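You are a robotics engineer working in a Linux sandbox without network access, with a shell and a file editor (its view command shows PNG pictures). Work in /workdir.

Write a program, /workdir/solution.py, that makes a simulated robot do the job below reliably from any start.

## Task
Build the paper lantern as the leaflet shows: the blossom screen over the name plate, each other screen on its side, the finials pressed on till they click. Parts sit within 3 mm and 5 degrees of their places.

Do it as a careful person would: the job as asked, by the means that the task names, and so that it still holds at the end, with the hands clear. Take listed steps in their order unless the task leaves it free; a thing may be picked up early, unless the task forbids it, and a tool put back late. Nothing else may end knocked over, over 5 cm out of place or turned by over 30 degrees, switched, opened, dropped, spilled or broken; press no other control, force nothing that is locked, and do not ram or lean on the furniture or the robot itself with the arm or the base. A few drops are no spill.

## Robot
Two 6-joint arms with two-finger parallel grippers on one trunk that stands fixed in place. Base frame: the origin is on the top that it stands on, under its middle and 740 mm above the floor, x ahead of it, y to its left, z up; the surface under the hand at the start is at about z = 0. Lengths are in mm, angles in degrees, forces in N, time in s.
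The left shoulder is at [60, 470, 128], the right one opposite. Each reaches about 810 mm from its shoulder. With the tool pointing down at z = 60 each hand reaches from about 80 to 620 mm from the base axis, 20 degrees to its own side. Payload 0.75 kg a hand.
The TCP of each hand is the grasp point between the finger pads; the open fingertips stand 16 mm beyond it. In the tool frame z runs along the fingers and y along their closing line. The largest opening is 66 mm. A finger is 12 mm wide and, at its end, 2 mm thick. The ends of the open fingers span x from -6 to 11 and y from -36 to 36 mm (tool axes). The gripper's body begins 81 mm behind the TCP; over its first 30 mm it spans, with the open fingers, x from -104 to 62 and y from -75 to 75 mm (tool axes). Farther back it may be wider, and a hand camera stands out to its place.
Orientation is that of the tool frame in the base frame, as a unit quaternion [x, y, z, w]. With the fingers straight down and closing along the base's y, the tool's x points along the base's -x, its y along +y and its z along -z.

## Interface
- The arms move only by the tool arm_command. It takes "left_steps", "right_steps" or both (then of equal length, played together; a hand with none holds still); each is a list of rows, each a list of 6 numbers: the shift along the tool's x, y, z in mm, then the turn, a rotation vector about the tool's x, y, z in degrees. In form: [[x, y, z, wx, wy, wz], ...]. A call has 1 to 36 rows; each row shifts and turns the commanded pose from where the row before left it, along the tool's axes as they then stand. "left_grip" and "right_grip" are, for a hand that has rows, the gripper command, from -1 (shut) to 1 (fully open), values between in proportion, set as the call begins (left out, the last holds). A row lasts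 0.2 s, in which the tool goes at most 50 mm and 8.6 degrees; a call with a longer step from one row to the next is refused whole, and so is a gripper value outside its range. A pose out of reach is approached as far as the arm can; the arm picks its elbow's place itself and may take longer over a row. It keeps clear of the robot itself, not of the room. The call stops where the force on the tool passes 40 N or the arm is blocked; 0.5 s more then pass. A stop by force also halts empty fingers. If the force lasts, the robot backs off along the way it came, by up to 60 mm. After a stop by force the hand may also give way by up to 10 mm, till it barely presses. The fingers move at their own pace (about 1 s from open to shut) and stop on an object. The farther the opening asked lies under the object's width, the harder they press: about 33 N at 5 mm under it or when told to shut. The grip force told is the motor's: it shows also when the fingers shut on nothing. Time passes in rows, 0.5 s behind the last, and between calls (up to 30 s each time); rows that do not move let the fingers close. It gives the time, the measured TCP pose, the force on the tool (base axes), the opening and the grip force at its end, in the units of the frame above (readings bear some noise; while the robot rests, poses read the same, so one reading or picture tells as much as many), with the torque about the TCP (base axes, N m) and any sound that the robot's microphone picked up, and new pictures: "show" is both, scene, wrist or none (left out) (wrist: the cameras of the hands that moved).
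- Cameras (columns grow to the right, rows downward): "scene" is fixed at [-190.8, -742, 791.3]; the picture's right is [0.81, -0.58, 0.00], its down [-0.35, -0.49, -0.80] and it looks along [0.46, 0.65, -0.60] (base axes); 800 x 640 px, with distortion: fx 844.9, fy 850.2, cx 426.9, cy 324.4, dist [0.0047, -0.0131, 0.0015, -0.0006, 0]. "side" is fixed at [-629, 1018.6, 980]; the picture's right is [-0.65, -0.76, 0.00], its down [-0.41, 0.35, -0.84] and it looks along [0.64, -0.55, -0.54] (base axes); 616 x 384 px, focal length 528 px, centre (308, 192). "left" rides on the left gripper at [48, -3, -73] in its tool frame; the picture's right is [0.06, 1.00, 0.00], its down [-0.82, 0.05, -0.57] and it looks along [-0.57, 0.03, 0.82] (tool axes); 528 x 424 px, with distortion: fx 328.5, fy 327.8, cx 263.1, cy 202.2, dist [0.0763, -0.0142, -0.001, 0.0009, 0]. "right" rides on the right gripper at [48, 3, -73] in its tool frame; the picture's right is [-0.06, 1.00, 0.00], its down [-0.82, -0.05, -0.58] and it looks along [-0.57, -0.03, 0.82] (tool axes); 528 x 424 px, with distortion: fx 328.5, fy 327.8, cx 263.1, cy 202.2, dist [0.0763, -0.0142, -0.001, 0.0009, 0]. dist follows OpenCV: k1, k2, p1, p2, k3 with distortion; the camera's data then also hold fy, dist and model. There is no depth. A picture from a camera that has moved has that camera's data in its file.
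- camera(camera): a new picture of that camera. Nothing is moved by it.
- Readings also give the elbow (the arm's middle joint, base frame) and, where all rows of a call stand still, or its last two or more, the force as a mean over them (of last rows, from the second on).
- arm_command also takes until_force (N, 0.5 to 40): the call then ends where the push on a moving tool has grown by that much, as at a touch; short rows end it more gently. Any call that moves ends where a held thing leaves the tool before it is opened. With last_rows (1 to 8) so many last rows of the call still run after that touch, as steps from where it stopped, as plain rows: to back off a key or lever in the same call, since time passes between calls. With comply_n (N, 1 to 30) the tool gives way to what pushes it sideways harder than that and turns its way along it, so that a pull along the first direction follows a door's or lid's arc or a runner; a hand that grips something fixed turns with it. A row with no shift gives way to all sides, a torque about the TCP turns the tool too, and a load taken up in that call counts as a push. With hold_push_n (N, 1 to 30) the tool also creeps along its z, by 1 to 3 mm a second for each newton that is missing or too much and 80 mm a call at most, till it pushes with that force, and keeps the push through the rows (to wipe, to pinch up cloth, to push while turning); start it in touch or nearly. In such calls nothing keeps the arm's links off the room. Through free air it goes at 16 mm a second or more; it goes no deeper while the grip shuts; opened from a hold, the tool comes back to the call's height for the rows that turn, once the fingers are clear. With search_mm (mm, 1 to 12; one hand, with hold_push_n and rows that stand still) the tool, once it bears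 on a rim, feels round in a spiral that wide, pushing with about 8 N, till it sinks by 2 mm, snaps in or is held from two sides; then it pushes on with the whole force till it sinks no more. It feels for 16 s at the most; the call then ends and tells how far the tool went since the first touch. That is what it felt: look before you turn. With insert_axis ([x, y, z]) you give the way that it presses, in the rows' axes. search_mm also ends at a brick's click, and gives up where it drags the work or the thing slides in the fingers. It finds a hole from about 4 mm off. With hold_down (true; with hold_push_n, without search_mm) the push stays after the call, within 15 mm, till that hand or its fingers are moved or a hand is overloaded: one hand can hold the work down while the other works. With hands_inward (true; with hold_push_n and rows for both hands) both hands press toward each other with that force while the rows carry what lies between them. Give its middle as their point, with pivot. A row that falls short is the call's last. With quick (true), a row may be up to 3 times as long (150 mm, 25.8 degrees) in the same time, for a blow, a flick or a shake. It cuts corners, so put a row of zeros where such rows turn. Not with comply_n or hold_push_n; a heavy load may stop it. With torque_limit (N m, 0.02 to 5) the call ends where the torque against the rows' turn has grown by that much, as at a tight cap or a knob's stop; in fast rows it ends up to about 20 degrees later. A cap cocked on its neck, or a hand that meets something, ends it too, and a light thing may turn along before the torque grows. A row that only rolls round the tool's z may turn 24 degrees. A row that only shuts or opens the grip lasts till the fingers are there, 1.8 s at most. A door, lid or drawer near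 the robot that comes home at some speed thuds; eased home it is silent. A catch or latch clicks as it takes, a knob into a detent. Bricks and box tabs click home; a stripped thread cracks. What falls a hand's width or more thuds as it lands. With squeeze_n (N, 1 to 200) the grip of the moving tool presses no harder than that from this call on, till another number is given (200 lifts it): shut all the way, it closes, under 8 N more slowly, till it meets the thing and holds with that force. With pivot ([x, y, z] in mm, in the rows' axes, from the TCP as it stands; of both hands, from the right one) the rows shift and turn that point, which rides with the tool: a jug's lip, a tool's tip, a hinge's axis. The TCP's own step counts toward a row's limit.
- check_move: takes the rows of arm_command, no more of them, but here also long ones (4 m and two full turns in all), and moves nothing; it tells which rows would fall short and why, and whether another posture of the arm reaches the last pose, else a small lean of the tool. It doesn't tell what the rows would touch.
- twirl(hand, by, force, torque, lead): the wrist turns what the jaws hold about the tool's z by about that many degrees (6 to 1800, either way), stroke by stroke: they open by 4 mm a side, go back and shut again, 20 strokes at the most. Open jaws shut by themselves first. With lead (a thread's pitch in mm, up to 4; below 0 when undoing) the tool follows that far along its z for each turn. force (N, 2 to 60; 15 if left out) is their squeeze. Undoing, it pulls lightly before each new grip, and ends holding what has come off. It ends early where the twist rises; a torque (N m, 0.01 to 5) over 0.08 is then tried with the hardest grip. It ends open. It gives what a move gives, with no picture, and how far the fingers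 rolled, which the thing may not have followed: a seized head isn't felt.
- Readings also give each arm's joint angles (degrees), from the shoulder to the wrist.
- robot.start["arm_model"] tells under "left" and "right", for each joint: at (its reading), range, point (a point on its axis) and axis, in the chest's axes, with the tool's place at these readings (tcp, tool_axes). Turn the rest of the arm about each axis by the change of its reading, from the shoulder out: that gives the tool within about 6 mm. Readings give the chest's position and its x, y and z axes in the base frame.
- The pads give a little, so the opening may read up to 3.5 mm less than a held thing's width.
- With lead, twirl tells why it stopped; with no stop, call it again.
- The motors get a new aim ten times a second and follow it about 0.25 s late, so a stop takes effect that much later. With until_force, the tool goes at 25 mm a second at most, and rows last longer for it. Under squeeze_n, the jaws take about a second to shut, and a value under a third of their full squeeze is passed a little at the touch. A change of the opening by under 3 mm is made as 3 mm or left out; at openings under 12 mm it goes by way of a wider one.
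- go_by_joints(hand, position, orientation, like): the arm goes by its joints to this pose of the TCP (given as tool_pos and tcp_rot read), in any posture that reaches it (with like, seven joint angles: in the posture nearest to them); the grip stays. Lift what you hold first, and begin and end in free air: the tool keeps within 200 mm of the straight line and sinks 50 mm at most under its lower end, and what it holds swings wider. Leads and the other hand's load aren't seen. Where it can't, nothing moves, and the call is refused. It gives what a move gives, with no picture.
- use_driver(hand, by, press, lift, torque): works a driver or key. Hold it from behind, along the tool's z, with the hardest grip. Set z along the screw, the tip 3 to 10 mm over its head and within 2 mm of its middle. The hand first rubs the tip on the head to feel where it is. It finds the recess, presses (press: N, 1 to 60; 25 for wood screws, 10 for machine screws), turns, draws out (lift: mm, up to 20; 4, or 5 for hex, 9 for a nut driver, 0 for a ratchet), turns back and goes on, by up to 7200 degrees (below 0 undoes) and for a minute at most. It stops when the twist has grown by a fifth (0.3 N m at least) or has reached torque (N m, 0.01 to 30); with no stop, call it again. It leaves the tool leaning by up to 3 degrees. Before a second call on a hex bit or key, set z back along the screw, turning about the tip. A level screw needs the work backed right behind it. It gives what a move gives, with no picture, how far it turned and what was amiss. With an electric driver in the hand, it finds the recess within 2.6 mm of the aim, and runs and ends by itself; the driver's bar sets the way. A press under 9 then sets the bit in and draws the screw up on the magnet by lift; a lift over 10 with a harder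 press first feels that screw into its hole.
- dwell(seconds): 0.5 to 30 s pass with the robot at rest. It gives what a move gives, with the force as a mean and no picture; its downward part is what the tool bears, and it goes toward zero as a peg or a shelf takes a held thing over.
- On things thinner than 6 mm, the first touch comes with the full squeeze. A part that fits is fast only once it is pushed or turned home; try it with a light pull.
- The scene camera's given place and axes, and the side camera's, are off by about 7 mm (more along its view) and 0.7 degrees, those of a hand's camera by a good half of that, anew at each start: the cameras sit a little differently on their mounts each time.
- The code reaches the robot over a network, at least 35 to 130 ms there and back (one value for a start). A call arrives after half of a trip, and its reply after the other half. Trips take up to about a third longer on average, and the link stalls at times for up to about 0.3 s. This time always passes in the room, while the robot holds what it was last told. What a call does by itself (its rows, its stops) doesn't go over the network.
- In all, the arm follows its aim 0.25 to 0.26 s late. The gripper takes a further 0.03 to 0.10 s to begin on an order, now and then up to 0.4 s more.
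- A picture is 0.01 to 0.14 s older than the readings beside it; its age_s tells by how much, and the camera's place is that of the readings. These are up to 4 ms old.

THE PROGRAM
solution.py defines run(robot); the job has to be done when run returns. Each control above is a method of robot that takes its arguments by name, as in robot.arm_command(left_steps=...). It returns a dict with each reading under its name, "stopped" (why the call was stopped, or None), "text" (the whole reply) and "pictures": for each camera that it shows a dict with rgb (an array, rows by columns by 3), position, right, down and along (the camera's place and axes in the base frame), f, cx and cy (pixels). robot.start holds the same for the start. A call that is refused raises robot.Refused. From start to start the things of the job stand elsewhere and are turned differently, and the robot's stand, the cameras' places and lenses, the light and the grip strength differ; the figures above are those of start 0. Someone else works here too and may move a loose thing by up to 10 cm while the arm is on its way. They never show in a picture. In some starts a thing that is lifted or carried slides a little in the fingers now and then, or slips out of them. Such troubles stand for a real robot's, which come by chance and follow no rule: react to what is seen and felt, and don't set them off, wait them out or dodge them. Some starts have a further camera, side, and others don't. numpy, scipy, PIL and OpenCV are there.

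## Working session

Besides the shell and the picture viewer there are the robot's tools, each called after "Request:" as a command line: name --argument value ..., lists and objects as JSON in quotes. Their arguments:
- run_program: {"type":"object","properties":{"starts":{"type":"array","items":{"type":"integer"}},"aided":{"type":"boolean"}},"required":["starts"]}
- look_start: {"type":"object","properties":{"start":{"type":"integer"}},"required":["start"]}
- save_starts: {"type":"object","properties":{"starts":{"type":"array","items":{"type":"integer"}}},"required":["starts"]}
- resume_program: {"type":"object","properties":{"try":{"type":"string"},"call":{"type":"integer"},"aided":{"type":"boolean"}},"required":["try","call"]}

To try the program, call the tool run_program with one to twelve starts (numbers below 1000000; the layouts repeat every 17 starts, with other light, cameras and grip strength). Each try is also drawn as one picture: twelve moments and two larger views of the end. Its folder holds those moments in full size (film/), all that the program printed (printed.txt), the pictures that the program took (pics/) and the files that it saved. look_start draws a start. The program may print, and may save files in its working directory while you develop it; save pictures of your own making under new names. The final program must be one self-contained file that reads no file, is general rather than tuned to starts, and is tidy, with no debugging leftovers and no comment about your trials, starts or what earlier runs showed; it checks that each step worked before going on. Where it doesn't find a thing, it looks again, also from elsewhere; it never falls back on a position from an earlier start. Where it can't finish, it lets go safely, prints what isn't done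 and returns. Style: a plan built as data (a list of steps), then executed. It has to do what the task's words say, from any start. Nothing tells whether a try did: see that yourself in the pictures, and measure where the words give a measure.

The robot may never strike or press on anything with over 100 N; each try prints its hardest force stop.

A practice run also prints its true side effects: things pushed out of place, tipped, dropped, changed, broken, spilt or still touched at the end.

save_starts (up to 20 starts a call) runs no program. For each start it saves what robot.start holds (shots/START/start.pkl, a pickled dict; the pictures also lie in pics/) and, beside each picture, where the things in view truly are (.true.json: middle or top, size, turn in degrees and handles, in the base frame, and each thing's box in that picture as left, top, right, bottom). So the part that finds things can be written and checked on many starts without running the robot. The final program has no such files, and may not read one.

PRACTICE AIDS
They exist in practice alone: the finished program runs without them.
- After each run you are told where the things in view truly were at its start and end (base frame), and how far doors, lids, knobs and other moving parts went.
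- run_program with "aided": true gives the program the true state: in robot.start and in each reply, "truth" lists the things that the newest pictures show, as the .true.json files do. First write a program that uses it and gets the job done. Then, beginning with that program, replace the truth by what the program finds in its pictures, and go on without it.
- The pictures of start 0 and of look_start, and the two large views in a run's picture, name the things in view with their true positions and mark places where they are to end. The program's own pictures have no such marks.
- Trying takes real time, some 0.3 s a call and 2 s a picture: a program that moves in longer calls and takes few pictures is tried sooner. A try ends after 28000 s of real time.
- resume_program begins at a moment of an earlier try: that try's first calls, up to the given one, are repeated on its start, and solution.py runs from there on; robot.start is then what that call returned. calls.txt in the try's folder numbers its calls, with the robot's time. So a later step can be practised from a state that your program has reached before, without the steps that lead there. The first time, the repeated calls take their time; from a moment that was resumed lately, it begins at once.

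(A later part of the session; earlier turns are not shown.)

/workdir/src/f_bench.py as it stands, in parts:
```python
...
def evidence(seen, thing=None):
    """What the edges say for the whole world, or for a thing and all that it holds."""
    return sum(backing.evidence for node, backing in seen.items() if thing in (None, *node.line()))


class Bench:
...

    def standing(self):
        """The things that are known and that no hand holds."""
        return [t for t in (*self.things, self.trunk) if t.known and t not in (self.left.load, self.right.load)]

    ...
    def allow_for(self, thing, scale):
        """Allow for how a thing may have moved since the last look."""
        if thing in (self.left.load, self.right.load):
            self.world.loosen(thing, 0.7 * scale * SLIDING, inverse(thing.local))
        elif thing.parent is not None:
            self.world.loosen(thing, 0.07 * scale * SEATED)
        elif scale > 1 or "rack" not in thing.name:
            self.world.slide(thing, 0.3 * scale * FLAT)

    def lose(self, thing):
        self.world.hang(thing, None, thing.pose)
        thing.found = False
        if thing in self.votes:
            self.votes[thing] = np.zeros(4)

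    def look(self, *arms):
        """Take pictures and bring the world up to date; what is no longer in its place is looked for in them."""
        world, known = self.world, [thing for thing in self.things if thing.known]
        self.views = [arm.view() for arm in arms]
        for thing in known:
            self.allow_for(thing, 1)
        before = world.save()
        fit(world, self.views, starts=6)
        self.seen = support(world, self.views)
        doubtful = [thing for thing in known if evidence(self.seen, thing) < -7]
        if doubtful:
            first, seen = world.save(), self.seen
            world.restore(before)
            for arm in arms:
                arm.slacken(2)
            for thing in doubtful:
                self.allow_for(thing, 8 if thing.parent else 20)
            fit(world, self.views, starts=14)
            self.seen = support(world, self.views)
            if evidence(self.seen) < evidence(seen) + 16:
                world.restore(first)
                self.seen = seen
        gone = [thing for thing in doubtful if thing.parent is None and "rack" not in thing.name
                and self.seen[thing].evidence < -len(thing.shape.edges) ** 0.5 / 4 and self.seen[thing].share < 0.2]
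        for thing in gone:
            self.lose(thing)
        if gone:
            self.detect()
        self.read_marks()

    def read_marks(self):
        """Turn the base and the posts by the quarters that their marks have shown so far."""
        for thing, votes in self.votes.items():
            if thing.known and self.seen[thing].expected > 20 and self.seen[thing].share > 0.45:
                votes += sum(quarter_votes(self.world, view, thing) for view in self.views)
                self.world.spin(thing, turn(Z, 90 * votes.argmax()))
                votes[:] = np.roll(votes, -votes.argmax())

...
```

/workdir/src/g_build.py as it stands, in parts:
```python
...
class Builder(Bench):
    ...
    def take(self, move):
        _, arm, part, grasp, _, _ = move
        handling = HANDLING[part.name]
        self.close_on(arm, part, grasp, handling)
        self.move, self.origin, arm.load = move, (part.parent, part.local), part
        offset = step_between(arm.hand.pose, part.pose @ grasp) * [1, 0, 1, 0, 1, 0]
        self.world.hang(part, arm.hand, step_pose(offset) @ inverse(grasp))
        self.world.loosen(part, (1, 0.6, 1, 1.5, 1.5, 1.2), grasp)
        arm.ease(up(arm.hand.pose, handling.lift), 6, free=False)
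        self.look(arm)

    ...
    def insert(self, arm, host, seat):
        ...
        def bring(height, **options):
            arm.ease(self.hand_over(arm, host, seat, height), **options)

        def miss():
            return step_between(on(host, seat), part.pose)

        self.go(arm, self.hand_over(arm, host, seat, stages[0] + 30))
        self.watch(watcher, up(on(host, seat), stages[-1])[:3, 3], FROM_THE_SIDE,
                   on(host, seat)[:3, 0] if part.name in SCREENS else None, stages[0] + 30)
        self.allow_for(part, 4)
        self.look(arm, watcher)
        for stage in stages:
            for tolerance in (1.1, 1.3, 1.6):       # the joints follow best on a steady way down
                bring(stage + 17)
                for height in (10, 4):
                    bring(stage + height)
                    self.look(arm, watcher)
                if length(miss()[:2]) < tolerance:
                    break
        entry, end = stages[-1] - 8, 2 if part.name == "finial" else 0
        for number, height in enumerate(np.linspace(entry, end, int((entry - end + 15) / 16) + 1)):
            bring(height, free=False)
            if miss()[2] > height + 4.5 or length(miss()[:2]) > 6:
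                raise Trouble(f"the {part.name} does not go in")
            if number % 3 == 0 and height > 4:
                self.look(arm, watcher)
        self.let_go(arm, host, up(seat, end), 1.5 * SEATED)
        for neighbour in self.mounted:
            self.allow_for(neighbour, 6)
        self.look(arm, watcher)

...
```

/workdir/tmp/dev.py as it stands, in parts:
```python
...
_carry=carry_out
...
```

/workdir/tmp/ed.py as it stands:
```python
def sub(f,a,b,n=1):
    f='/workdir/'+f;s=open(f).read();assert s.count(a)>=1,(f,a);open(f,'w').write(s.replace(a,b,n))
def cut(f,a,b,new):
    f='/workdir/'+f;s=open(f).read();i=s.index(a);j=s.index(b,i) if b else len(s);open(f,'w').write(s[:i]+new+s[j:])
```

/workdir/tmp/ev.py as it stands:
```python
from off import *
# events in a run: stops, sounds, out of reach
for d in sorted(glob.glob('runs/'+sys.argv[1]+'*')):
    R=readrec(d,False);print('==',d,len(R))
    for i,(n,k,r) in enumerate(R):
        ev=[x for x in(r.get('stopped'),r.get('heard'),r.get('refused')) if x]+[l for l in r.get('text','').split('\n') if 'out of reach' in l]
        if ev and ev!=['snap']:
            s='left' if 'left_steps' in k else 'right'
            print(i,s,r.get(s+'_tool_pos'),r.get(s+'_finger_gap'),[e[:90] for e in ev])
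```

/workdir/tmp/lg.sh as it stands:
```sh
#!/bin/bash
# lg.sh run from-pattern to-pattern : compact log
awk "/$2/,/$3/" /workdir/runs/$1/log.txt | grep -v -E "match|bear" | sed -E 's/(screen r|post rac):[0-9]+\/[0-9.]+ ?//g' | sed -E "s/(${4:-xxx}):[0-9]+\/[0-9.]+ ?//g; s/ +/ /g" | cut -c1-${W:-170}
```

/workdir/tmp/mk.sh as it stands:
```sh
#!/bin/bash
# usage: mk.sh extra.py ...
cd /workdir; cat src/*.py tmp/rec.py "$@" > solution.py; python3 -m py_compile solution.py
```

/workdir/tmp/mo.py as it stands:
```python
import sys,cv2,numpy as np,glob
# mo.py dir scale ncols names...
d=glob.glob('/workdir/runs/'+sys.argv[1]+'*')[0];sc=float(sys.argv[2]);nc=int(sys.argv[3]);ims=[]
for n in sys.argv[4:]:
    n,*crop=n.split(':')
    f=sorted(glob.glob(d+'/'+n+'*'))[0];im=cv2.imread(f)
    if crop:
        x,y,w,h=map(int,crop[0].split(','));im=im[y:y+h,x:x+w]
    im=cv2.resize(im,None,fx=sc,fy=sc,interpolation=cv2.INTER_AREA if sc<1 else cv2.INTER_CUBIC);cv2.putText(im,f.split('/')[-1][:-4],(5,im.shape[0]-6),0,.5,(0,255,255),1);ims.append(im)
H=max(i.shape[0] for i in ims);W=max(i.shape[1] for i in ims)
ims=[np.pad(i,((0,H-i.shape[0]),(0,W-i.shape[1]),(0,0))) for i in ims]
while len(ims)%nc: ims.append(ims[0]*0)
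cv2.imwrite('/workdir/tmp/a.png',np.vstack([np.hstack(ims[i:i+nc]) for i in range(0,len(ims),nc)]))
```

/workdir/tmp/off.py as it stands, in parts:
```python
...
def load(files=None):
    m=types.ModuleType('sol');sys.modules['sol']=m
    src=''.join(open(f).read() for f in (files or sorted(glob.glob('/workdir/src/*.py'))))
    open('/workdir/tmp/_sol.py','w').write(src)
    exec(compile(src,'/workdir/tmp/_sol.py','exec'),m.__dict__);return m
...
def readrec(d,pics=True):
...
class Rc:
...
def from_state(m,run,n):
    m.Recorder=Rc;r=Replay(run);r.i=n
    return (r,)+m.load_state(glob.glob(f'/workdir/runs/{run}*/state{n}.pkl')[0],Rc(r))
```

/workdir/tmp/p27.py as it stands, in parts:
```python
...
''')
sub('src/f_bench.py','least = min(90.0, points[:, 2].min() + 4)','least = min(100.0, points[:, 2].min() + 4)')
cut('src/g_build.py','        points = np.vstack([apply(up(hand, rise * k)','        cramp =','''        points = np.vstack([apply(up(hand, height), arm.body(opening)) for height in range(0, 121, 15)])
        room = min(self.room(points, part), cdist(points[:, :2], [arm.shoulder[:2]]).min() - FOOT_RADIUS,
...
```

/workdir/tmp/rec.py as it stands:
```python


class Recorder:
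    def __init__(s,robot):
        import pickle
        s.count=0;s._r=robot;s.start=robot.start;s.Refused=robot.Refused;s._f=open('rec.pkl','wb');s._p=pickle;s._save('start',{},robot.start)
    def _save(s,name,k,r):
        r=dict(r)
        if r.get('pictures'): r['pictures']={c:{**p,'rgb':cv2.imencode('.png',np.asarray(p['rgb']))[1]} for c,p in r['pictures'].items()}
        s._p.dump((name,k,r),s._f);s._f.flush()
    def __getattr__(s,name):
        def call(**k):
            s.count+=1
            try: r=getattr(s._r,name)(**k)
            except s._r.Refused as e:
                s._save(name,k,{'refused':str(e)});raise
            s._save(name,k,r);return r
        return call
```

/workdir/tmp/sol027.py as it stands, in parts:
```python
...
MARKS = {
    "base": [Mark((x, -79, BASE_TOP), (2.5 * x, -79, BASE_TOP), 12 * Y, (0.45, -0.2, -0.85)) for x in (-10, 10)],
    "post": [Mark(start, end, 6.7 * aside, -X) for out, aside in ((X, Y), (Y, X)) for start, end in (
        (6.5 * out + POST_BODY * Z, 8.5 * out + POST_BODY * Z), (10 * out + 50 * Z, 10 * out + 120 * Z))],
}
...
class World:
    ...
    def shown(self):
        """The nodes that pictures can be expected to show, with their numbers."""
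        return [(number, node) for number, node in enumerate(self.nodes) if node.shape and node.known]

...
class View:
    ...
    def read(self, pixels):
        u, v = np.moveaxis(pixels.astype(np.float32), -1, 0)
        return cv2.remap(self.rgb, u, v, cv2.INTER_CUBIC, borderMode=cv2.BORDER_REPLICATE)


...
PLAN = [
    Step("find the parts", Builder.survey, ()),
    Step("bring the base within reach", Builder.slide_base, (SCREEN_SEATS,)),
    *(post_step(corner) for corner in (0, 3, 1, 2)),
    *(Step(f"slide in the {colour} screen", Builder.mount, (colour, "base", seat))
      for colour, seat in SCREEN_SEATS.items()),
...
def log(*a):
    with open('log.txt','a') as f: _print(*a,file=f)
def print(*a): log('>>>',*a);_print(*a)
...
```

View /workdir/runs/027_start28/film.png

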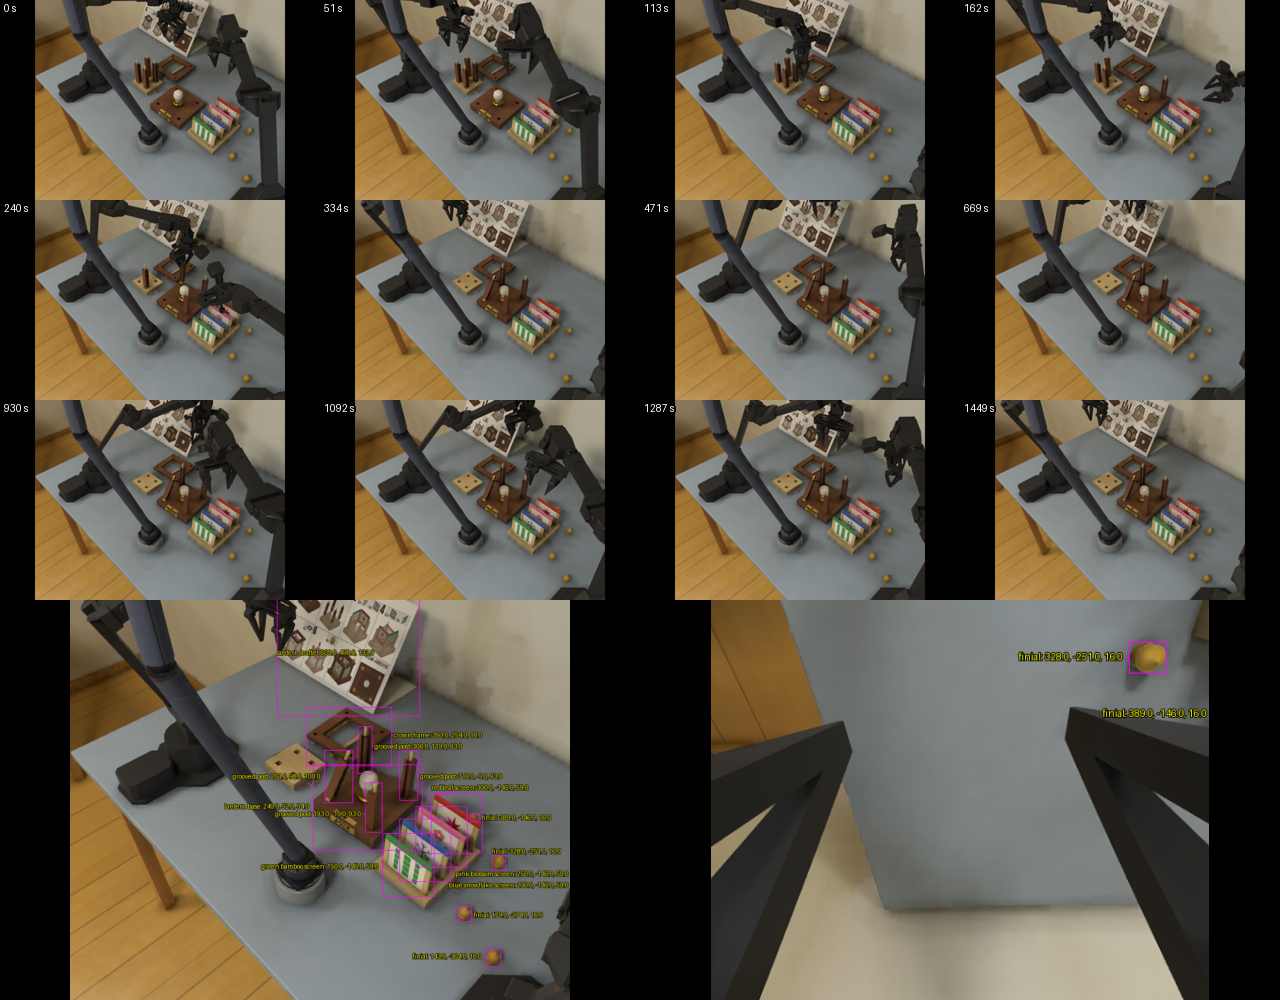

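```bash
cd /workdir && python3 tmp/ev.py 027; tmp/lg.sh 027_start28 "corner 3" "zzzz" "pink|green|red|blue|crown" | head -60
```

```text
== runs/027_start17 759
== runs/027_start20 722
== runs/027_start24 665
== runs/027_start28 672
168 left [177.6, 107.8, 143.0] 0.0 ['stopped in row 9 (left hand): the held thing left the tool; the commanded pose is now the ']
== runs/027_start29 728
== runs/027_start32 679
===== 139 5 set a post at corner 3 77
MOVE 139 post left 1.4 from [183.81 240.29 6.01] tilt 0 to [180.78 111.13 18.3 ]
look 141 l base:168/0.89 post:97/0.80 post:59/0.80 
look 143 l base:182/0.89 post:137/0.91 post:16/0.81 post:60/0.77 
 closed 147 [-0.38 0.03 0.06 0.05 0.09 -0.35] 19.2
look 149 l base:86/0.88 post:169/0.54 post:6/0.50 post:35/0.77 
 miss [-131.13 12.44 9.58 -0.1 0.74 -4.55] inhand [ 0.4 -0.15 -0.32 -0.49 -0.22 0.16] 19.2 [ 0.2 -0.2 -2.8]
watch right True [181.08 110.8 33.3 ] [ 137.33 -118.35 177.94] 41
look 153 lr base:375/0.70 post:260/0.53 post:189/0.79 post:78/0.94 post:225/0.89 
 miss [-1.5 0. 43.95 0.41 -0.38 -0.05] inhand [ 0.74 -0.16 1.93 -0.53 -0.79 0.18] 19.2 [-1.3 2.7 -1.6]
look 157 lr base:381/0.68 post:257/0.51 post:165/0.79 post:89/0.84 post:228/0.86 
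 miss [ 0.43 -0.61 27.07 0.18 -0.19 0.07] inhand [ 0.75 -0.16 1.71 -0.48 -0.79 0.22] 19.2 [ 0.5 -0.2 2.4]
look 160 lr base:372/0.68 post:266/0.50 post:160/0.80 post:89/0.84 post:242/0.89 
 miss [ 2.65 -0.24 23.31 -0.07 -0.52 -0.02] inhand [ 0.64 -0.14 1.75 -0.2 -0.71 0.4 ] 19.2 [ 0.3 -1.1 12.1]
look 164 lr base:378/0.69 post:261/0.57 post:168/0.79 post:84/0.85 post:240/0.90 
 miss [-0.2 0.34 25.53 -0.06 0.26 0.09] inhand [ 0.62 -0.11 2.52 -0.17 -0.42 0.27] 19.2 [ 1.2 -2.3 1.7]
look 167 lr base:362/0.69 post:269/0.58 post:162/0.77 post:81/0.89 post:243/0.88 
 miss [ -0.92 -0.16 18.76 -0.11 0.07 -89.85] inhand [ 0.59 -0.09 3.1 -0.49 -0.22 90.2 ] 19.2 [ 1.4 -1.5 0.7]
>>> set a post at corner 3: the left arm did not get through: stopped in row 9 (left hand): the held thing left the tool; the commanded pose is now the measured one
LOSE 170 post [181.16 111.04 102.67] Support(expected=269, share=np.float64(0.5762081784386617))
watch left True [181.06 110.95 0. ] [169.2 154.67 297.51] 11
look 173 l base:179/0.66 post:24/0.46 post:123/0.78 post:61/0.56 finial:14/1.00
watch right True [252.86 -90.09 34.64] [ 249.65 -125.65 269.85] 9
look 176 r base:185/0.92 post:46/0.85 post:107/0.93 post:51/0.82 finial:22/0.50
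watch left True [230. 110. 0.] [212.53 156.32 303.3 ] 10
look 179 l base:185/0.69 post:72/0.71 post:86/0.67 post:53/0.72 finial:6/1.00
watch right True [ 224.09 -130.47 33.57] [ 213.21 -164.63 266.03] 9
look 182 r base:189/0.95 post:29/0.86 post:119/0.86 post:75/0.81 finial:32/0.88
watch left True [130. 260. 0.] [119.61 305.06 299.06] 11
look 184 l base:145/0.85 post:115/0.87 post:16/0.94 post:30/0.70 
watch left True [280. 300. 0.] [242.26 331.51 302.25] 10
look 186 l base:69/0.99 post:45/0.91 
watch left True [400. 100. 0.] [334.05 177.61 291.09] 0
look 188 l base:123/0.80 post:67/0.72 post:12/0.50 finial:11/0.91
watch left True [597.23 323.22 8.68] [528.84 344.6 228.58] 0
look 190 l 
watch right True [ 240. -110. 0.] [ 218. -160.21 310.51] 9
look 192 r base:177/0.92 post:39/0.87 post:91/0.86 post:59/0.92 finial:29/0.86
watch right True [ 199.84 -131.94 34.91] [ 175.57 -202.53 254.72] 0
look 194 r base:138/0.86 post:43/0.88 post:123/0.93 post:87/0.71 finial:36/0.89
watch right True [ 100. -200. 0.] [ 104.88 -203.43 314.69] 19
look 196 r base:186/0.87 post:14/0.71 post:75/0.92 post:76/0.87
found finial [ 175.59 -272.13 16. ] -153 0 base:186/0.87 post:14/0.71 post:75/0.92 post:76/0.86 finial:21/0.95
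watch right True [ 310.69 -140.57 34.18] [ 293. -174.15 268.44] 9
look 198 r base:82/0.99 post:49/0.69 post:54/0.91 finial:18/0.56 finial:26/0.96
watch left True [420. 330. 0.] [382.31 348.13 301.94] 10
look 200 l base:53/0.74 
watch left True [581.62 380.44 8.92] [510.75 394.05 225.31] 0
look 202 l 
watch right True [ 400. -130. 0.] [ 372.32 -165.64 272.84] 9
look 204 r base:81/0.96 finial:20/0.65
watch right True [ 282.91 -129.67 33.44] [ 268.26 -162.13 261.04] 10
look 206 r base:110/0.92 post:44/0.93 post:91/0.92 finial:21/0.57 finial:33/0.82
watch right True [ 220. -290. 0.] [ 191.34 -329.73 305.81] 10
look 208 r base:67/0.82 post:16/0.94 post:44/0.82 finial:9/0.11 finial:24/0.88 finial:22/0.95
found finial [ 138.43 -362.47 16. ] 40 0 base:66/0.82 post:16/0.94 post:44/0.77 finial:8/0.12 finial:24/0.88 finial:22/0.95 finial:14/1.00
watch right True [ 214.45 -144.86 34.02] [ 201.91 -182.05 266.73] 9
look 210 r base:186/0.91 post:19/0.89 post:123/0.88 post:54/0.80 finial:7/0.00 finial:32/0.88
watch right True [ 340. -400. 0.] [ 293.51 -416.56 305.06] 10
look 212 r 
```

```bash
cd /workdir && cat > tmp/t28.py <<'E'
from off import *
R=readrec(glob.glob("runs/"+sys.argv[1]+"*")[0],False)
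for i in range(int(sys.argv[2]),int(sys.argv[3])+1):
    n,k,r=R[i]
    t=[(t['centre'],t['yaw'],t.get('size')) for t in r.get('truth',[]) if sys.argv[4] in t['name'] and np.linalg.norm(np.array(t['centre'][:2])-R[int(sys.argv[3])][2]['left_tool_pos'][:2])<60]
    print(i,n[:3],r.get('t'),len(k.get('left_steps',[])),r.get('left_tool_pos'),r.get('left_joint angles',[0])[-1],r.get('left_ft_force'),r.get('left_finger_gap'),r.get('left_grasp_force'),t)
E
python3 tmp/t28.py 027_start28 146 169 post; grep oriented runs/027_start28/log.txt; python3 tmp/mo.py 027_start28 0.6 2 o167_left o167_right o173_left o176_right
```

```text
146 arm 274.5 4 [177.5, 233.9, 116.7] -27.9 [0.2, 0.1, 1.1] 35.9 0.0 []
147 arm 276.7 6 [177.5, 234.0, 116.4] -27.6 [-0.3, -0.2, 6.5] 19.2 26.7 []
148 arm 278.9 8 [176.5, 234.4, 138.1] -27.6 [0.2, -0.2, -2.8] 19.2 26.5 []
149 cam None 0 None 0 None None None []
150 arm 281.7 9 [175.1, 109.6, 175.3] -13.4 [-0.8, 3.8, -1.9] 19.2 26.9 [([182.0, 111.0, 129.0], -85.0, [20.0, 20.0, 149.0])]
151 arm 284.2 0 [175.2, 109.2, 175.7] -13.4 [-1.3, 2.7, -1.6] 19.2 27.1 [([182.0, 110.0, 129.0], -85.0, [20.0, 20.0, 149.0])]
152 cam None 0 None 0 None None None [([182.0, 110.0, 129.0], -85.0, [20.0, 20.0, 149.0])]
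153 cam None 0 None 0 None None None [([182.0, 110.0, 129.0], -85.0, [20.0, 20.0, 149.0])]
154 arm 286.9 6 [175.8, 107.4, 163.9] -13.4 [0.3, 0.0, 0.6] 19.2 27.1 [([182.0, 109.0, 118.0], -85.0, [20.0, 20.0, 149.0])]
155 arm 288.1 3 [175.4, 106.7, 158.5] -13.3 [0.5, -0.2, 2.4] 19.2 26.6 [([182.0, 108.0, 112.0], -85.0, [20.0, 20.0, 149.0])]
156 cam None 0 None 0 None None None [([182.0, 108.0, 112.0], -85.0, [20.0, 20.0, 149.0])]
157 cam None 0 None 0 None None None [([182.0, 108.0, 112.0], -85.0, [20.0, 20.0, 149.0])]
158 arm 290.2 3 [176.7, 105.4, 154.8] -13.3 [0.3, -1.1, 12.1] 19.2 27.2 [([183.0, 107.0, 108.0], -85.0, [20.0, 20.0, 149.0])]
159 cam None 0 None 0 None None None [([183.0, 107.0, 108.0], -85.0, [20.0, 20.0, 149.0])]
160 cam None 0 None 0 None None None [([183.0, 107.0, 108.0], -85.0, [20.0, 20.0, 149.0])]
161 arm 293.1 7 [176.9, 108.9, 160.5] -13.3 [-0.8, -0.9, -1.8] 19.2 26.9 [([183.0, 111.0, 114.0], -85.0, [20.0, 20.0, 149.0])]
162 arm 294.5 4 [176.9, 106.8, 157.9] -13.3 [1.2, -2.3, 1.7] 19.2 26.9 [([183.0, 108.0, 111.0], -85.0, [20.0, 20.0, 149.0])]
163 cam None 0 None 0 None None None [([183.0, 108.0, 111.0], -85.0, [20.0, 20.0, 149.0])]
164 cam None 0 None 0 None None None [([183.0, 108.0, 111.0], -85.0, [20.0, 20.0, 149.0])]
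165 arm 296.7 3 [176.4, 107.9, 151.7] -13.3 [1.4, -1.5, 0.7] 19.2 26.7 [([183.0, 109.0, 105.0], -85.0, [20.0, 20.0, 149.0])]
166 cam None 0 None 0 None None None [([183.0, 109.0, 105.0], -85.0, [20.0, 20.0, 149.0])]
167 cam None 0 None 0 None None None [([183.0, 109.0, 105.0], -85.0, [20.0, 20.0, 149.0])]
168 arm 299.8 14 [177.6, 107.8, 143.0] 41.2 [0.3, -0.1, 2.2] 0.0 21.3 [([201.0, 97.0, 100.0], -87.0, [20.0, 20.0, 149.0])]
169 arm 301.5 6 [177.7, 107.9, 142.7] 41.2 [0.4, -0.9, 0.5] 0.0 21.2 [([201.0, 98.0, 100.0], -87.0, [20.0, 20.0, 149.0])]
oriented [('base', array([206.,  55.]), -87, array([ 0.9 , -0.3 , -0.3 , -0.15]))]
oriented [('post', array([183., 239.]), -90, array([ 0.75, -0.07, -1.55, -0.73])), ('post', array([183., 294.]), -90, array([ 1.65,  0.3 , -1.13,  0.22])), ('post', array([243., 239.]), 180, array([ 1.6 ,  0.  , -0.93,  0.67])), ('post', array([243., 294.]), 0, array([ 1.98,  0.76, -1.21, -0.  ]))]
oriented [('base', array([246.,  53.]), -86, array([ 4.5 , -2.38, -2.49, -1.71]))]
```

View /workdir/tmp/a.png

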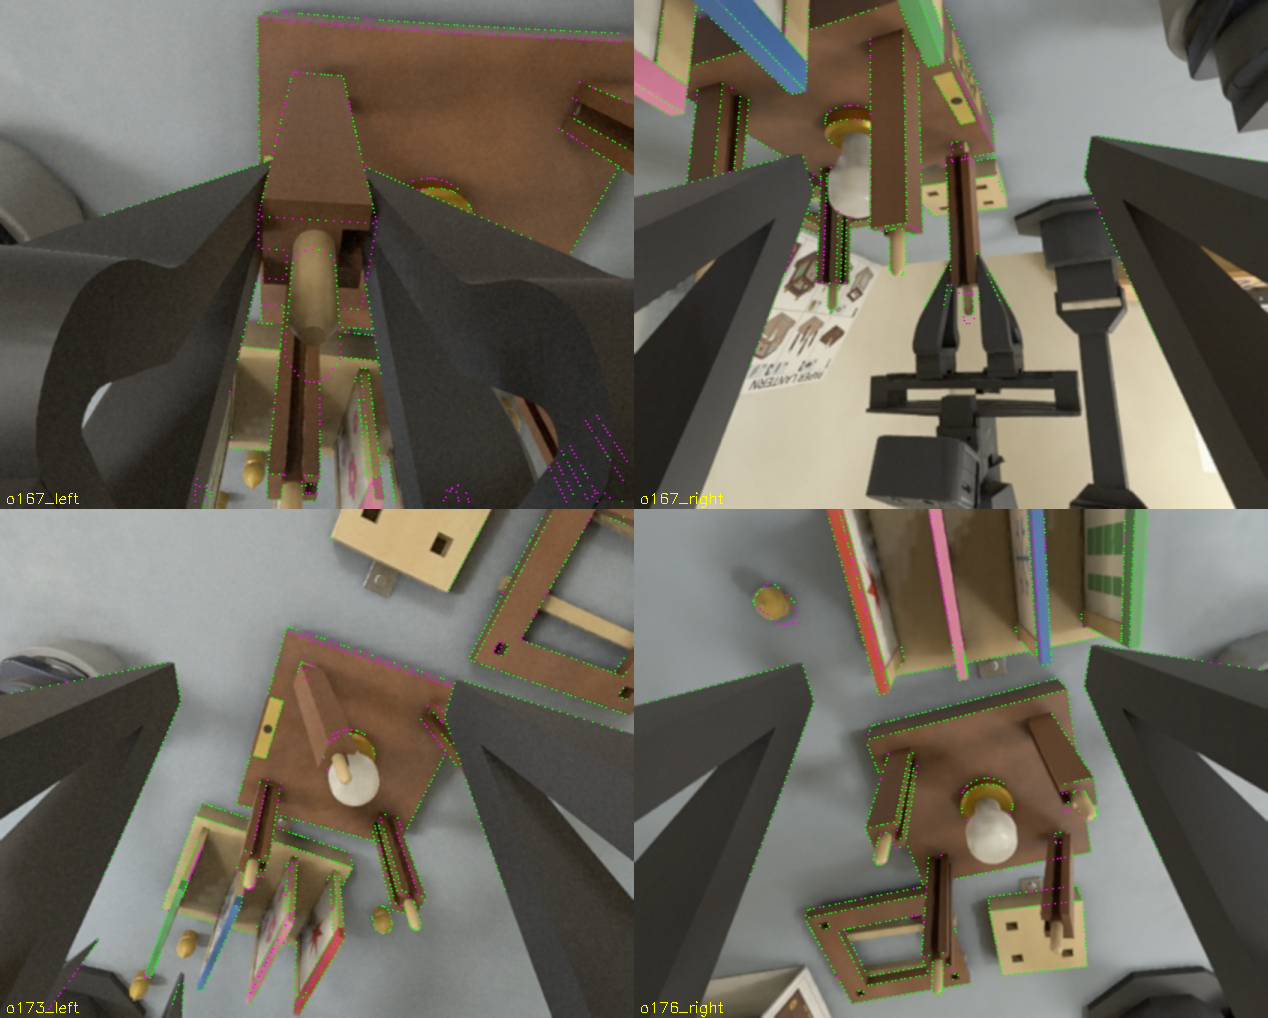

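```bash
cd /workdir && cat > tmp/t29.py <<'E'
from off import *
import re
# believed against true height of what is held; prints per take
Z0={'post':92.8,'crown':150.3,'finial':172.3}
for d in sorted(sum((glob.glob('runs/'+a+'*') for a in sys.argv[1:]),[])):
    R=readrec(d,False);L=open(d+'/log.txt').read().split('\n');out=[];cur=None
    for j,l in enumerate(L):
        if l.startswith('MOVE'):
            w=l.split();cur=dict(name=w[2],side=w[3],n=w[1],e=[],z=[],s=[],table=float(re.findall(r'-?\d+\.\d*',l)[-1])<1);out.append(cur)
        if l.startswith('look') and j+1<len(L) and 'miss' in L[j+1]:
            n=int(l.split()[1]);v=[np.array(x.split(),float) for x in re.findall(r'\[([^\]]*)\]',L[j+1])]
            hp=next(R[i][2][cur['side']+'_tool_pos'] for i in range(n,0,-1) if R[i][0]=='arm_command')
            T=[t for t in R[n][2].get('truth',[]) if cur['name'] in t['name']]
            if not T: continue
            t=min(T,key=lambda t:np.linalg.norm(np.array(t['centre'])-hp))
            if np.linalg.norm(np.array(t['centre'])-hp)>90: continue
            z0=16 if cur['table'] else Z0.get(cur['name'],87.5)
            cur['e'].append(v[0][2]-(t['centre'][2]-z0));cur['z'].append(v[1])
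    print(d)
    for c in out:
        if c['e'] and (np.abs(c['e']).max()>3.5 or np.abs(np.array(c['z'])[:,[0,2,4]]).max()>3.5):
            print('  ',c['n'],c['name'],c['side'],'err',np.round(c['e']).astype(int)[:9],'x',np.round(c['z'])[:9,0].astype(int),'z',np.round(c['z'])[:9,2].astype(int),'pitch',np.round(c['z'])[:9,4].astype(int))
E
python3 tmp/t29.py 022 023 027 | cut -c1-200
```

```text
runs/022_start1
   62 post left err [1 0 0 0 0] x [-1 -2 -2 -2 -2] z [0 3 3 3 3] pitch [0 5 5 5 5]
   336 crown left err [-1  0  0  0  0  0] x [-2 -1 -1 -1 -1 -1] z [0 4 4 4 4 4] pitch [0 0 1 0 0 1]
runs/022_start12
runs/023_start0
runs/023_start10
   382 finial left err [1 1 1 2 1] x [-1 -1 -2 -2 -2] z [-3 -2 -2 -2 -2] pitch [1 3 3 4 4]
   567 finial right err [-1  0] x [-1 -1] z [-4 -4] pitch [-1 -1]
runs/023_start11
   302 red left err [-1  0  1  0  1  1  1  0  0] x [-1 -1 -1 -1 -1 -1 -1 -1 -1] z [1 2 2 2 2 2 2 2 2] pitch [-1 -1 -1 -1 -1 -1 -1 -2 -2]
   541 finial right err [-1 -4] x [-1 -1] z [0 0] pitch [0 0]
   581 finial left err [0 1 1 0] x [0 0 0 0] z [0 0 0 0] pitch [4 1 1 1]
   698 finial right err [-1 -2] x [1 0] z [5 5] pitch [0 0]
   870 finial left err [-1  1  1  1] x [-5 -5 -5 -5] z [-7 -6 -6 -6] pitch [5 5 5 5]
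runs/023_start12
   167 blue left err [-1  1  0  1  0  0  1  1  1] x [-3 -3 -3 -3 -3 -3 -3 -4 -4] z [-4 -6 -6 -6 -6 -6 -6 -6 -6] pitch [-1  2  2  2  2  2  2  2  2]
   472 finial left err [-2  0  0  1] x [-4 -4 -4 -4] z [-5 -5 -4 -4] pitch [ 0 -1 -2 -2]
   573 finial left err [ 0 -2 -3 -2 -2 -1  0 -6 -5] x [-1 -1 -2 -2 -2 -4 -4 -6 -6] z [1 1 1 2 2 5 4 7 7] pitch [-1 -2  4  4  4  7 10  9  9]
runs/023_start7
   16 post left err [7 0 1 0 0 1] x [-1 -1 -1 -1 -1 -1] z [1 8 8 8 8 8] pitch [ 0 -1 -1 -1 -1 -1]
   135 blue left err [0 0 0 0 0 0 1 0 0] x [-1 -1 -1 -1 -1 -1 -1 -1 -1] z [-1  2  2  2  3  2  2  2  2] pitch [0 6 6 6 6 6 6 6 6]
   285 green left err [-2  0  0  0  0  0  0  0  0] x [1 1 1 1 1 1 1 1 1] z [ 1 -1 -1 -1 -1 -1 -1 -1 -1] pitch [3 4 4 4 4 4 4 4 4]
   647 finial left err [ 0 -1] x [-4 -3] z [-5 -4] pitch [-1 -1]
   744 finial right err [1 1] x [0 0] z [-5 -5] pitch [1 1]
   908 finial right err [0 0] x [0 0] z [-6 -6] pitch [0 0]
runs/023_start9
   139 blue left err [0 3 0 0 1 0 0 1 0] x [ 0 -1 -1 -1 -1 -1 -1 -1 -1] z [ 0  7 10 10 10 10 10 10 10] pitch [ 0 15 16 16 16 16 16 16 16]
   307 green left err [-2  0  0  0  1  0  0 -1  0] x [0 1 1 1 1 1 1 1 1] z [4 3 3 3 2 3 3 2 2] pitch [0 1 1 1 1 1 1 1 1]
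   604 finial left err [  2  -4  -9 -14 -22] x [-1 -1 -1  0 -1] z [1 3 3 2 3] pitch [-1 -7 -7 -7 -7]
runs/027_start17
   310 green left err [-1  0  0  0  1  0  0  1  0] x [0 1 1 1 1 1 1 1 1] z [3 1 1 1 1 1 1 1 1] pitch [2 3 3 3 3 3 3 3 3]
   416 crown left err [ 0  0  0 -1  0] x [ 0 -1 -1 -1 -1] z [0 7 7 7 7] pitch [0 0 0 0 0]
runs/027_start20
   303 green left err [-2  0  0  0  0  0  0  0  0] x [-1 -1 -1 -1 -1 -1 -1 -1 -1] z [ 2  0  0 -1  0 -1  0  0 -1] pitch [3 4 4 4 4 4 4 4 4]
runs/027_start24
runs/027_start28
   139 post left err [9 8 8 8 7 7] x [0 1 1 1 1 1] z [0 2 2 2 3 3] pitch [ 0 -1 -1 -1  0  0]
runs/027_start29
   445 finial left err [1 1 1 0 1 0 1 1] x [-1 -2 -2 -2 -2 -2 -2 -3] z [-1  0  0  0  1  1  1  0] pitch [0 0 0 0 0 0 0 4]
   528 finial left err [0 1 1 1] x [-3 -4 -4 -4] z [-3 -2 -1 -1] pitch [-1  0  0  0]
runs/027_start32
```

```bash
cd /workdir && cat > tmp/p28.py <<'E'
from ed import *
sub('src/f_bench.py','''        doubtful = [thing for thing in known if evidence(self.seen, thing) < -7]
''','''        doubtful = [thing for thing in known if evidence(self.seen, thing) < -7
                    or self.is_held(thing) and self.seen[thing].share < 0.7]
''')
sub('src/f_bench.py','self.allow_for(thing, 8 if thing.parent else 20)','self.allow_for(thing, 12 if thing.parent else 20)')
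sub('src/f_bench.py','''    def standing(self):''','''    def is_held(self, thing):
        return thing in (self.left.load, self.right.load)

    def standing(self):''')
sub('src/f_bench.py','''[t for t in (*self.things, self.trunk) if t.known and t not in (self.left.load, self.right.load)]''','''[thing for thing in (*self.things, self.trunk) if thing.known and not self.is_held(thing)]''')
sub('src/f_bench.py','''        if thing in (self.left.load, self.right.load):
            self.world.loosen''','''        if self.is_held(thing):
            self.world.loosen''')
sub('src/g_build.py','self.allow_for(part, 4)','self.allow_for(part, 6)')
E
cd tmp; python3 p28.py; cat t20.py; cat > t30.py <<'E'
from off import *
import os
# replay from a state with the present code, log to stdout
m=load(sorted(glob.glob('/workdir/src/*.py'))+['/workdir/tmp/rec.py','/workdir/tmp/dev.py'])
r,b,i=from_state(m,sys.argv[1],int(sys.argv[2]));r.stop=int(sys.argv[3])
for a in b.arms: a.robot=Rc(r)
os.makedirs('/workdir/runs/off',exist_ok=True);os.chdir('/workdir/runs/off')
m.log=lambda *a:print(*a)
try:
    for st in m.PLAN[i:]: m._carry(b,st,(m.Trouble,))
except Done: pass
E
python3 t30.py 027_start28 139 160 | sed -E 's/(screen r|post rac|pink|red|green|blue|crown):[0-9]+\/[0-9.]+ ?//g' | cut -c1-150
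```

```text
from off import *
m=load(['/workdir/tmp/sol%s.py'%sys.argv[1][:3]]);m.log=lambda *a:None;m._draw=lambda s:None;m.dump_state=lambda *a:None
r,s,i=from_state(m,sys.argv[1],int(sys.argv[2]));r.stop=int(sys.argv[3])
def sd(t): return np.sqrt(np.diag(s.world.doubt)[t.span])[:2]
def show(s,_,*a):
    print(r.i,' '.join(f'{t.name[:6]}{t.place[:2].round(1)}±{sd(t).max():.1f}/{s.seen[t].share:.2f}' for t in s.named('base','post rack','screen rack','crown') if t.known),m.offs(s.left).round(1))
m._wrap(m.Bench,'look',show)
try:
    for st in m.PLAN[i:]: m.carry_out(s,st,(m.Trouble,r.Refused))
except Done: pass
MOVE 139 post left 1.4 from [183.81 240.29   6.01] tilt 0 to [180.78 111.13  18.3 ]
look 141 l base:168/0.89 post:97/0.80 post:59/0.80 
look 143 l base:182/0.89 post:137/0.91 post:16/0.81 post:60/0.77 
  closed 147 [-0.38  0.03  0.06  0.05  0.09 -0.35] 19.2
look 149 l base:99/0.88 post:162/0.88 post:6/0.50 post:34/0.76 
    miss [-128.96   12.28   -0.04   -0.14   -0.56   -4.44] inhand [ 0.49 -0.08  9.24 -0.52 -1.5   0.06] 19.2 [ 0.2 -0.2 -2.8]Traceback (most recent call last):
  File "/workdir/tmp/t30.py", line 10, in <module>
    for st in m.PLAN[i:]: m._carry(b,st,(m.Trouble,))
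                          ~~~~~~~~^^^^^^^^^^^^^^^^^^^
  File "/workdir/tmp/_sol.py", line 1708, in carry_out
    step.action(builder, *step.arguments)
    ~~~~~~~~~~~^^^^^^^^^^^^^^^^^^^^^^^^^^
  File "/workdir/tmp/_sol.py", line 1609, in mount
    self.insert(arm, host, goal)
    ~~~~~~~~~~~^^^^^^^^^^^^^^^^^
  File "/workdir/tmp/_sol.py", line 1491, in insert
    self.watch(watcher, up(on(host, seat), stages[-1])[:3, 3], FROM_THE_SIDE,
    ~~~~~~~~~~^^^^^^^^^^^^^^^^^^^^^^^^^^^^^^^^^^^^^^^^^^^^^^^^^^^^^^^^^^^^^^^
               on(host, seat)[:3, 0] if part.name in SCREENS else None, stages[0] + 30)
               ^^^^^^^^^^^^^^^^^^^^^^^^^^^^^^^^^^^^^^^^^^^^^^^^^^^^^^^^^^^^^^^^^^^^^^^^
  File "/workdir/tmp/_sol.py", line 1759, in g
    r=f(s,*a,**k)
  File "/workdir/tmp/_sol.py", line 1115, in watch
    arm.travel(way, None if arm.load else OPEN)
    ~~~~~~~~~~^^^^^^^^^^^^^^^^^^^^^^^^^^^^^^^^^
  File "/workdir/tmp/_sol.py", line 834, in travel
    self.follow([angles + self.droop(angles)[0] for angles in way], 35, gap=gap)
    ~~~~~~~~~~~^^^^^^^^^^^^^^^^^^^^^^^^^^^^^^^^^^^^^^^^^^^^^^^^^^^^^^^^^^^^^^^^^
  File "/workdir/tmp/_sol.py", line 817, in follow
    self.play(aims[1:] + aims[-1:], **options)
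    ~~~~~~~~~^^^^^^^^^^^^^^^^^^^^^^^^^^^^^^^^^
  File "/workdir/tmp/_sol.py", line 783, in play
    reply = self.robot.arm_command(**options)
  File "/workdir/tmp/off.py", line 40, in call
    assert n==name and kk.get('camera')==k.get('camera'),(s.i,n,name)
           ^^^^^^^^^^^^^^^^^^^^^^^^^^^^^^^^^^^^^^^^^^^^^
AssertionError: (152, 'camera', 'arm_command')
```

```bash
cd /workdir && cat > tmp/p28b.py <<'E'
from ed import *
sub('src/f_bench.py','''        if thing in self.votes:
            self.votes[thing] = np.zeros(4)''','''        if thing.name in MARKS:
            self.votes[thing] = np.zeros(4)''')
sub('src/f_bench.py','"""Turn the base and the posts by the quarters that their marks have shown so far."""','"""Turn the base and the posts, till they are worked on, by the quarters that their marks have shown."""')
sub('src/g_build.py','''        self.move, self.origin, arm.load = move, (part.parent, part.local), part
''','''        self.move, self.origin, arm.load = move, (part.parent, part.local), part
        self.votes = {thing: votes for thing, votes in self.votes.items() if thing not in (part, move.host)}
''')
E
cd tmp; python3 p28b.py; cd ..; W=140 tmp/lg.sh 027_start29 "corner 1" "corner 4" "pink|green|red|blue|crown" | grep -v watch| head -50; W=130 tmp/lg.sh 027_start17 "the green screen" "lay on" "pink|red|blue|crown|base|post|finial" | grep -v watch | grep -v ^look | head -40
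```

```text
===== 32 2 set a post at corner 1 48
MOVE 32 post left 2.4 from [249.95 241.18 5.92] tilt 0 to [309.97 34.94 18.3 ]
look 34 l base:95/0.94 post:98/0.76 post:124/0.85 
look 36 l base:70/1.00 post:132/0.83 post:137/0.88 
 closed 40 [-0.53 0.81 0.45 -0.3 -0.02 -0.12] 19.6
look 42 l base:72/1.00 post:200/0.82 post:156/0.92 
 miss [213.69 29.13 12.47 0.27 0.36 81.25] inhand [ 1.27 0.28 -0.86 1.1 -0.35 0.05] 19.6 [ 0.1 0.2 -2.8]
look 46 lr base:302/0.87 post:325/0.74 post:24/0.88 
 miss [ 3.59 -4.1 51.46 -0.41 0.03 0.13] inhand [ 1.3 0.26 -0.82 1.04 -0.34 0.08] 19.6 [-2.8 3.5 -2. ]
look 50 lr base:287/0.86 post:315/0.87 post:24/0.83 
 miss [ 1.05 -0.45 24.98 0.09 -0.11 -0.15] inhand [ 1.29 0.25 -0.79 1.03 -0.33 0.09] 19.6 [ 0.4 -0.3 1.3]
look 53 lr base:286/0.85 post:311/0.88 post:24/0.88 
 miss [ 0.17 0.37 19.04 0.12 -0.23 0.33] inhand [ 1.29 0.26 -0.8 1.01 -0.39 0.08] 19.6 [-0.2 -0.8 1.2]
look 56 lr base:279/0.86 post:294/0.89 post:24/0.88 
 miss [-0.37 -0.13 7.83 -0.06 -0.07 -0.1 ] inhand [ 1.28 0.26 -0.78 0.96 -0.36 0.06] 19.6 [ 0.5 -3.3 0.8]
>>> set a post at corner 1: the post does not go in
look 64 lr base:293/0.84 post:313/0.86 post:23/0.91 
 miss [ 1.82 0.15 40.3 0.12 -0.42 -0.22] inhand [ 1.32 0.2 -0.79 0.74 -0.56 0.07] 19.6 [ 4.1 -5.8 1. ]
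look 68 lr base:286/0.85 post:306/0.86 post:23/0.87 
 miss [ 0.21 0.01 26.6 0.03 -0.09 -0.07] inhand [ 1.32 0.2 -0.79 0.72 -0.55 0.06] 19.6 [ 3.2 -5.2 0.5]
look 71 lr base:277/0.87 post:300/0.88 post:23/0.83 
 miss [ 0.14 -0.42 18.88 0.09 0.01 0.04] inhand [ 1.32 0.21 -0.78 0.7 -0.55 0.04] 19.6 [ 3.2 -5.2 0.4]
look 74 lr base:264/0.86 post:286/0.76 post:23/0.87 
 miss [ 0.29 -0.32 6.05 -0.19 0.14 -0.01] inhand [ 1.32 0.2 -0.77 0.67 -0.59 0.04] 19.3 [-0.6 1.6 -0.6]
look 79 lr base:282/0.86 post:269/0.69 post:23/0.91 finial:25/1.00
SITS post True [-0.37 -0.17 -0.29 0.08 0.19 0.16] 269 0.69
===== 79 3 set a post at corner 4 59
===== 310 9 slide in the green screen 88
MOVE 310 green left 41.0 from [143. -94.41 4.43] tilt 10 to [158.02 40.69 33.3 ]
 closed 322 [ 0.07 4.34 -1.76 13.65 -3.68 -0.56] 5.9
 miss [ 9.31 141.97 0.68 -8.19 -12.83 99.15] inhand [ 0.49 -0.16 2.71 -0.13 1.79 -0.16] 5.0 [-0.4 -0.8 -3.6]
 miss [ -7.39 14.63 161.73 1.83 1.36 0.94] inhand [ 0.94 -0.14 1.29 -1.07 2.54 -0.03] 5.0 [ 0.7 -3. -0.2]
 miss [ 0.58 -4.71 146.43 -0. -0.08 -0.44] inhand [ 0.99 -0.12 1.15 -1.23 2.53 0. ] 5.0 [ 2.7 -8. 3.7]
 miss [ -0.62 -1.97 132.84 -0.56 0.1 0.1 ] inhand [ 0.96 -0.09 0.97 -1.33 2.66 0.05] 5.0 [ 0.4 -2.1 1. ]
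 miss [ -0.85 -0.1 145.15 0.07 0.07 -0.07] inhand [ 1.04 -0.08 1. -1.25 2.6 0.05] 5.0 [ 2.9 -7.1 4.1]
 miss [ -0.53 -0.51 138.12 0.01 0.07 0.31] inhand [ 1.04 -0.06 1.13 -1.28 2.6 0.07] 5.0 [ 3. -7.5 3.9]
 miss [ 0.11 -0.17 120.55 0.08 0.12 -0.23] inhand [ 1.01 -0.05 0.97 -1.32 2.67 0.08] 5.0 [ 1.9 -7. 3.3]
 miss [ -0.01 0.6 116.08 0.11 0.03 -0.37] inhand [ 1.11 -0.05 0.87 -1.29 2.63 0.08] 5.0 [ 1.8 -3.9 0.9]
 miss [ 0.06 -0.2 103.04 0.03 0.06 0.02] inhand [ 1.02 -0.04 0.97 -1.32 2.62 0.07] 5.0 [ 1.9 -7.2 1.8]
 miss [ 0.07 -0.62 57.11 0.63 -0.02 0.21] inhand [ 0.98 -0.15 0.92 -1.87 2.63 0.04] 5.0 [ 0.6 -3.2 1. ]
 miss [ 0.99 -1.17 15.08 1.1 0.36 0.29] inhand [ 0.81 -0.32 0.91 -2.62 2.91 0.13] 5.0 [-0.4 -1.2 1.6]
>>> slide in the green screen: the green does not go in
 miss [ -2.34 -11.17 174.47 1.28 3.69 -0.37] inhand [ 0.52 -0.21 0.4 -2.36 5.42 0.21] 5.0 [-2. 4.6 -4.9]
 miss [ 2.55 -6.46 144.78 -0.78 -0.31 -0.32] inhand [ 0.58 -0.19 0.23 -2.4 5.49 0.24] 5.0 [-1. 2.6 -1.3]
 miss [ 0.9 -0.76 135.63 -0.33 -0.39 -0.13] inhand [ 0.53 -0.18 0.24 -2.4 5.49 0.24] 5.0 [ 3. -8.6 4.2]
 miss [ -0.53 0.43 144.59 0.26 0.21 -0.13] inhand [ 0.61 -0.16 0.17 -2.29 5.49 0.22] 5.0 [ 2.9 -8.3 3.4]
 miss [ 0.52 -0.45 137.59 -0.03 -0.02 -0.08] inhand [ 0.59 -0.16 0.15 -2.24 5.53 0.22] 5.0 [ 3. -7.9 3.8]
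 miss [ -1.11 0.21 120.5 -0.18 -0.01 0.12] inhand [ 0.6 -0.14 0.1 -2.1 5.51 0.19] 5.0 [ 3.6 -7.9 3. ]
 miss [ -1.36 -0.74 114.81 -0.22 0.22 0.31] inhand [ 0.58 -0.12 0.07 -2.06 5.56 0.2 ] 5.0 [ 1.2 -7.2 2.7]
 miss [ 1.46 -1.17 119.05 -0.55 -0.44 -0.16] inhand [ 0.54 -0.11 0.05 -1.95 5.5 0.18] 5.0 [ 1.3 -5.3 2.4]
 miss [ 0.43 -1.22 113.82 -0.68 -0.22 -0.06] inhand [ 0.64 -0.1 0.05 -1.84 5.59 0.17] 5.0 [ 2.4 -7.4 3. ]
 miss [ -0.32 0.16 102.83 -0.17 -0.1 -0.04] inhand [ 0.56 -0.1 0.09 -1.77 5.53 0.14] 5.0 [ 2.3 -6.3 3.2]
 miss [ 0.16 0.01 59.38 0.41 0.06 0.12] inhand [ 0.58 -0.15 0.06 -1.93 5.41 0.03] 5.0 [ 3.1 -6. 1. ]
 miss [ 0.84 -0.5 16.07 0.61 0.17 0.21] inhand [ 0.43 -0.29 0.17 -2.55 5.44 0.02] 5.0 [ 0.4 -1.8 2.2]
SITS green True [ 0.02 0.45 0.45 0.23 -0.01 0.38] 220 0.99
===== 416 10 lay on the crown 130
```

```bash
cd /workdir && python3 tmp/t28.py 027_start29 51 58 post | grep arm; python3 tmp/t28.py 027_start29 72 77 post | grep arm;  grep -B3 ">>>" runs/027_start17/log.txt | cut -c1-60; python3 tmp/t28.py 027_start17 350 362 green | grep arm
```

```text
51 arm 135.5 3 [303.6, 33.3, 150.1] -17.9 [-0.2, -0.8, 1.2] 19.6 21.0 [([305.0, 32.0, 112.0], 99.0, [20.0, 20.0, 149.0])]
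54 arm 137.9 4 [303.7, 32.8, 138.9] -18.3 [0.5, -3.3, 0.8] 19.6 21.2 [([305.0, 31.0, 101.0], 99.0, [20.0, 20.0, 149.0])]
57 arm 140.2 3 [304.1, 32.9, 135.8] -18.3 [0.7, -0.9, 2.0] 19.6 21.0 [([305.0, 31.0, 98.0], 99.0, [20.0, 20.0, 149.0])]
58 arm 142.0 6 [304.2, 32.9, 135.4] -18.3 [0.0, -1.1, 1.3] 19.6 21.1 [([305.0, 31.0, 97.0], 99.0, [20.0, 20.0, 149.0])]
72 arm 159.2 7 [303.8, 33.9, 137.3] -18.4 [-0.6, 1.6, -0.6] 19.3 20.7 [([305.0, 32.0, 99.0], 99.0, [20.0, 20.0, 149.0])]
75 arm 161.7 4 [304.1, 33.5, 131.3] -18.3 [0.8, -1.2, 0.7] 19.3 21.0 [([305.0, 32.0, 93.0], 99.0, [20.0, 20.0, 149.0])]
76 arm 163.7 6 [303.4, 33.6, 130.5] -18.3 [0.9, -0.7, 1.3] 36.3 0.1 [([305.0, 32.0, 93.0], 99.0, [20.0, 20.0, 149.0])]
77 arm 166.1 9 [303.7, 35.2, 184.1] -18.4 [-3.5, 5.1, -1.5] 36.3 0.1 [([305.0, 32.0, 93.0], 99.0, [20.0, 20.0, 149.0])]
    miss [ 0.07 -0.62 57.11  0.63 -0.02  0.21] inhand [ 0.98
look 362 lr base:110/0.70 screen r:108/1.00 blue:83/0.80 red
    miss [ 0.99 -1.17 15.08  1.1   0.36  0.29] inhand [ 0.81
>>> slide in the green screen: the green does not go in
--
LOSE 464 finial [ 182.89 -204.78   16.  ] Support(expected=6
   match gold 0.1 [243.35  -9.41   0.  ] -64
look 464 r base:25/0.64 screen r:358/0.99 green:9/0.11 finia
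>>> set a finial on pin 3: the finial is not where it was
--
SITS finial True [ 0.11 -0.38  0.54 -0.18 -0.01  0.01] 58 0.
SITS finial True [ 0.09 -0.21  0.19  0.15  0.04  0.  ] 50 0.
===== 756 -1 draw the hands clear 249
>>> The lantern is built.Traceback (most recent call last):
  File "/workdir/tmp/t28.py", line 5, in <module>
    t=[(t['centre'],t['yaw'],t.get('size')) for t in r.get('truth',[]) if sys.argv[4] in t['name'] and np.linalg.norm(np.array(t['centre'][:2])-R[int(sys.argv[3])][2]['left_tool_pos'][:2])<60]
                                                                                                                                                ~~~~~~~~~~~~~~~~~~~~~~^^^^^^^^^^^^^^^^^
KeyError: 'left_tool_pos'
```

```bash
cd /workdir && cat > tmp/p28c.py <<'E'
from ed import *
sub('src/g_build.py','''            bring(height, free=False)
''','''            bring(height, free=False)
            if miss()[2] > height + 3:
                bring(height - 5, free=False)
''')
E
cd tmp; python3 p28c.py; cd ..; tmp/mk.sh tmp/dev.py && cp solution.py tmp/sol028.py
```

```text
(no output)
```

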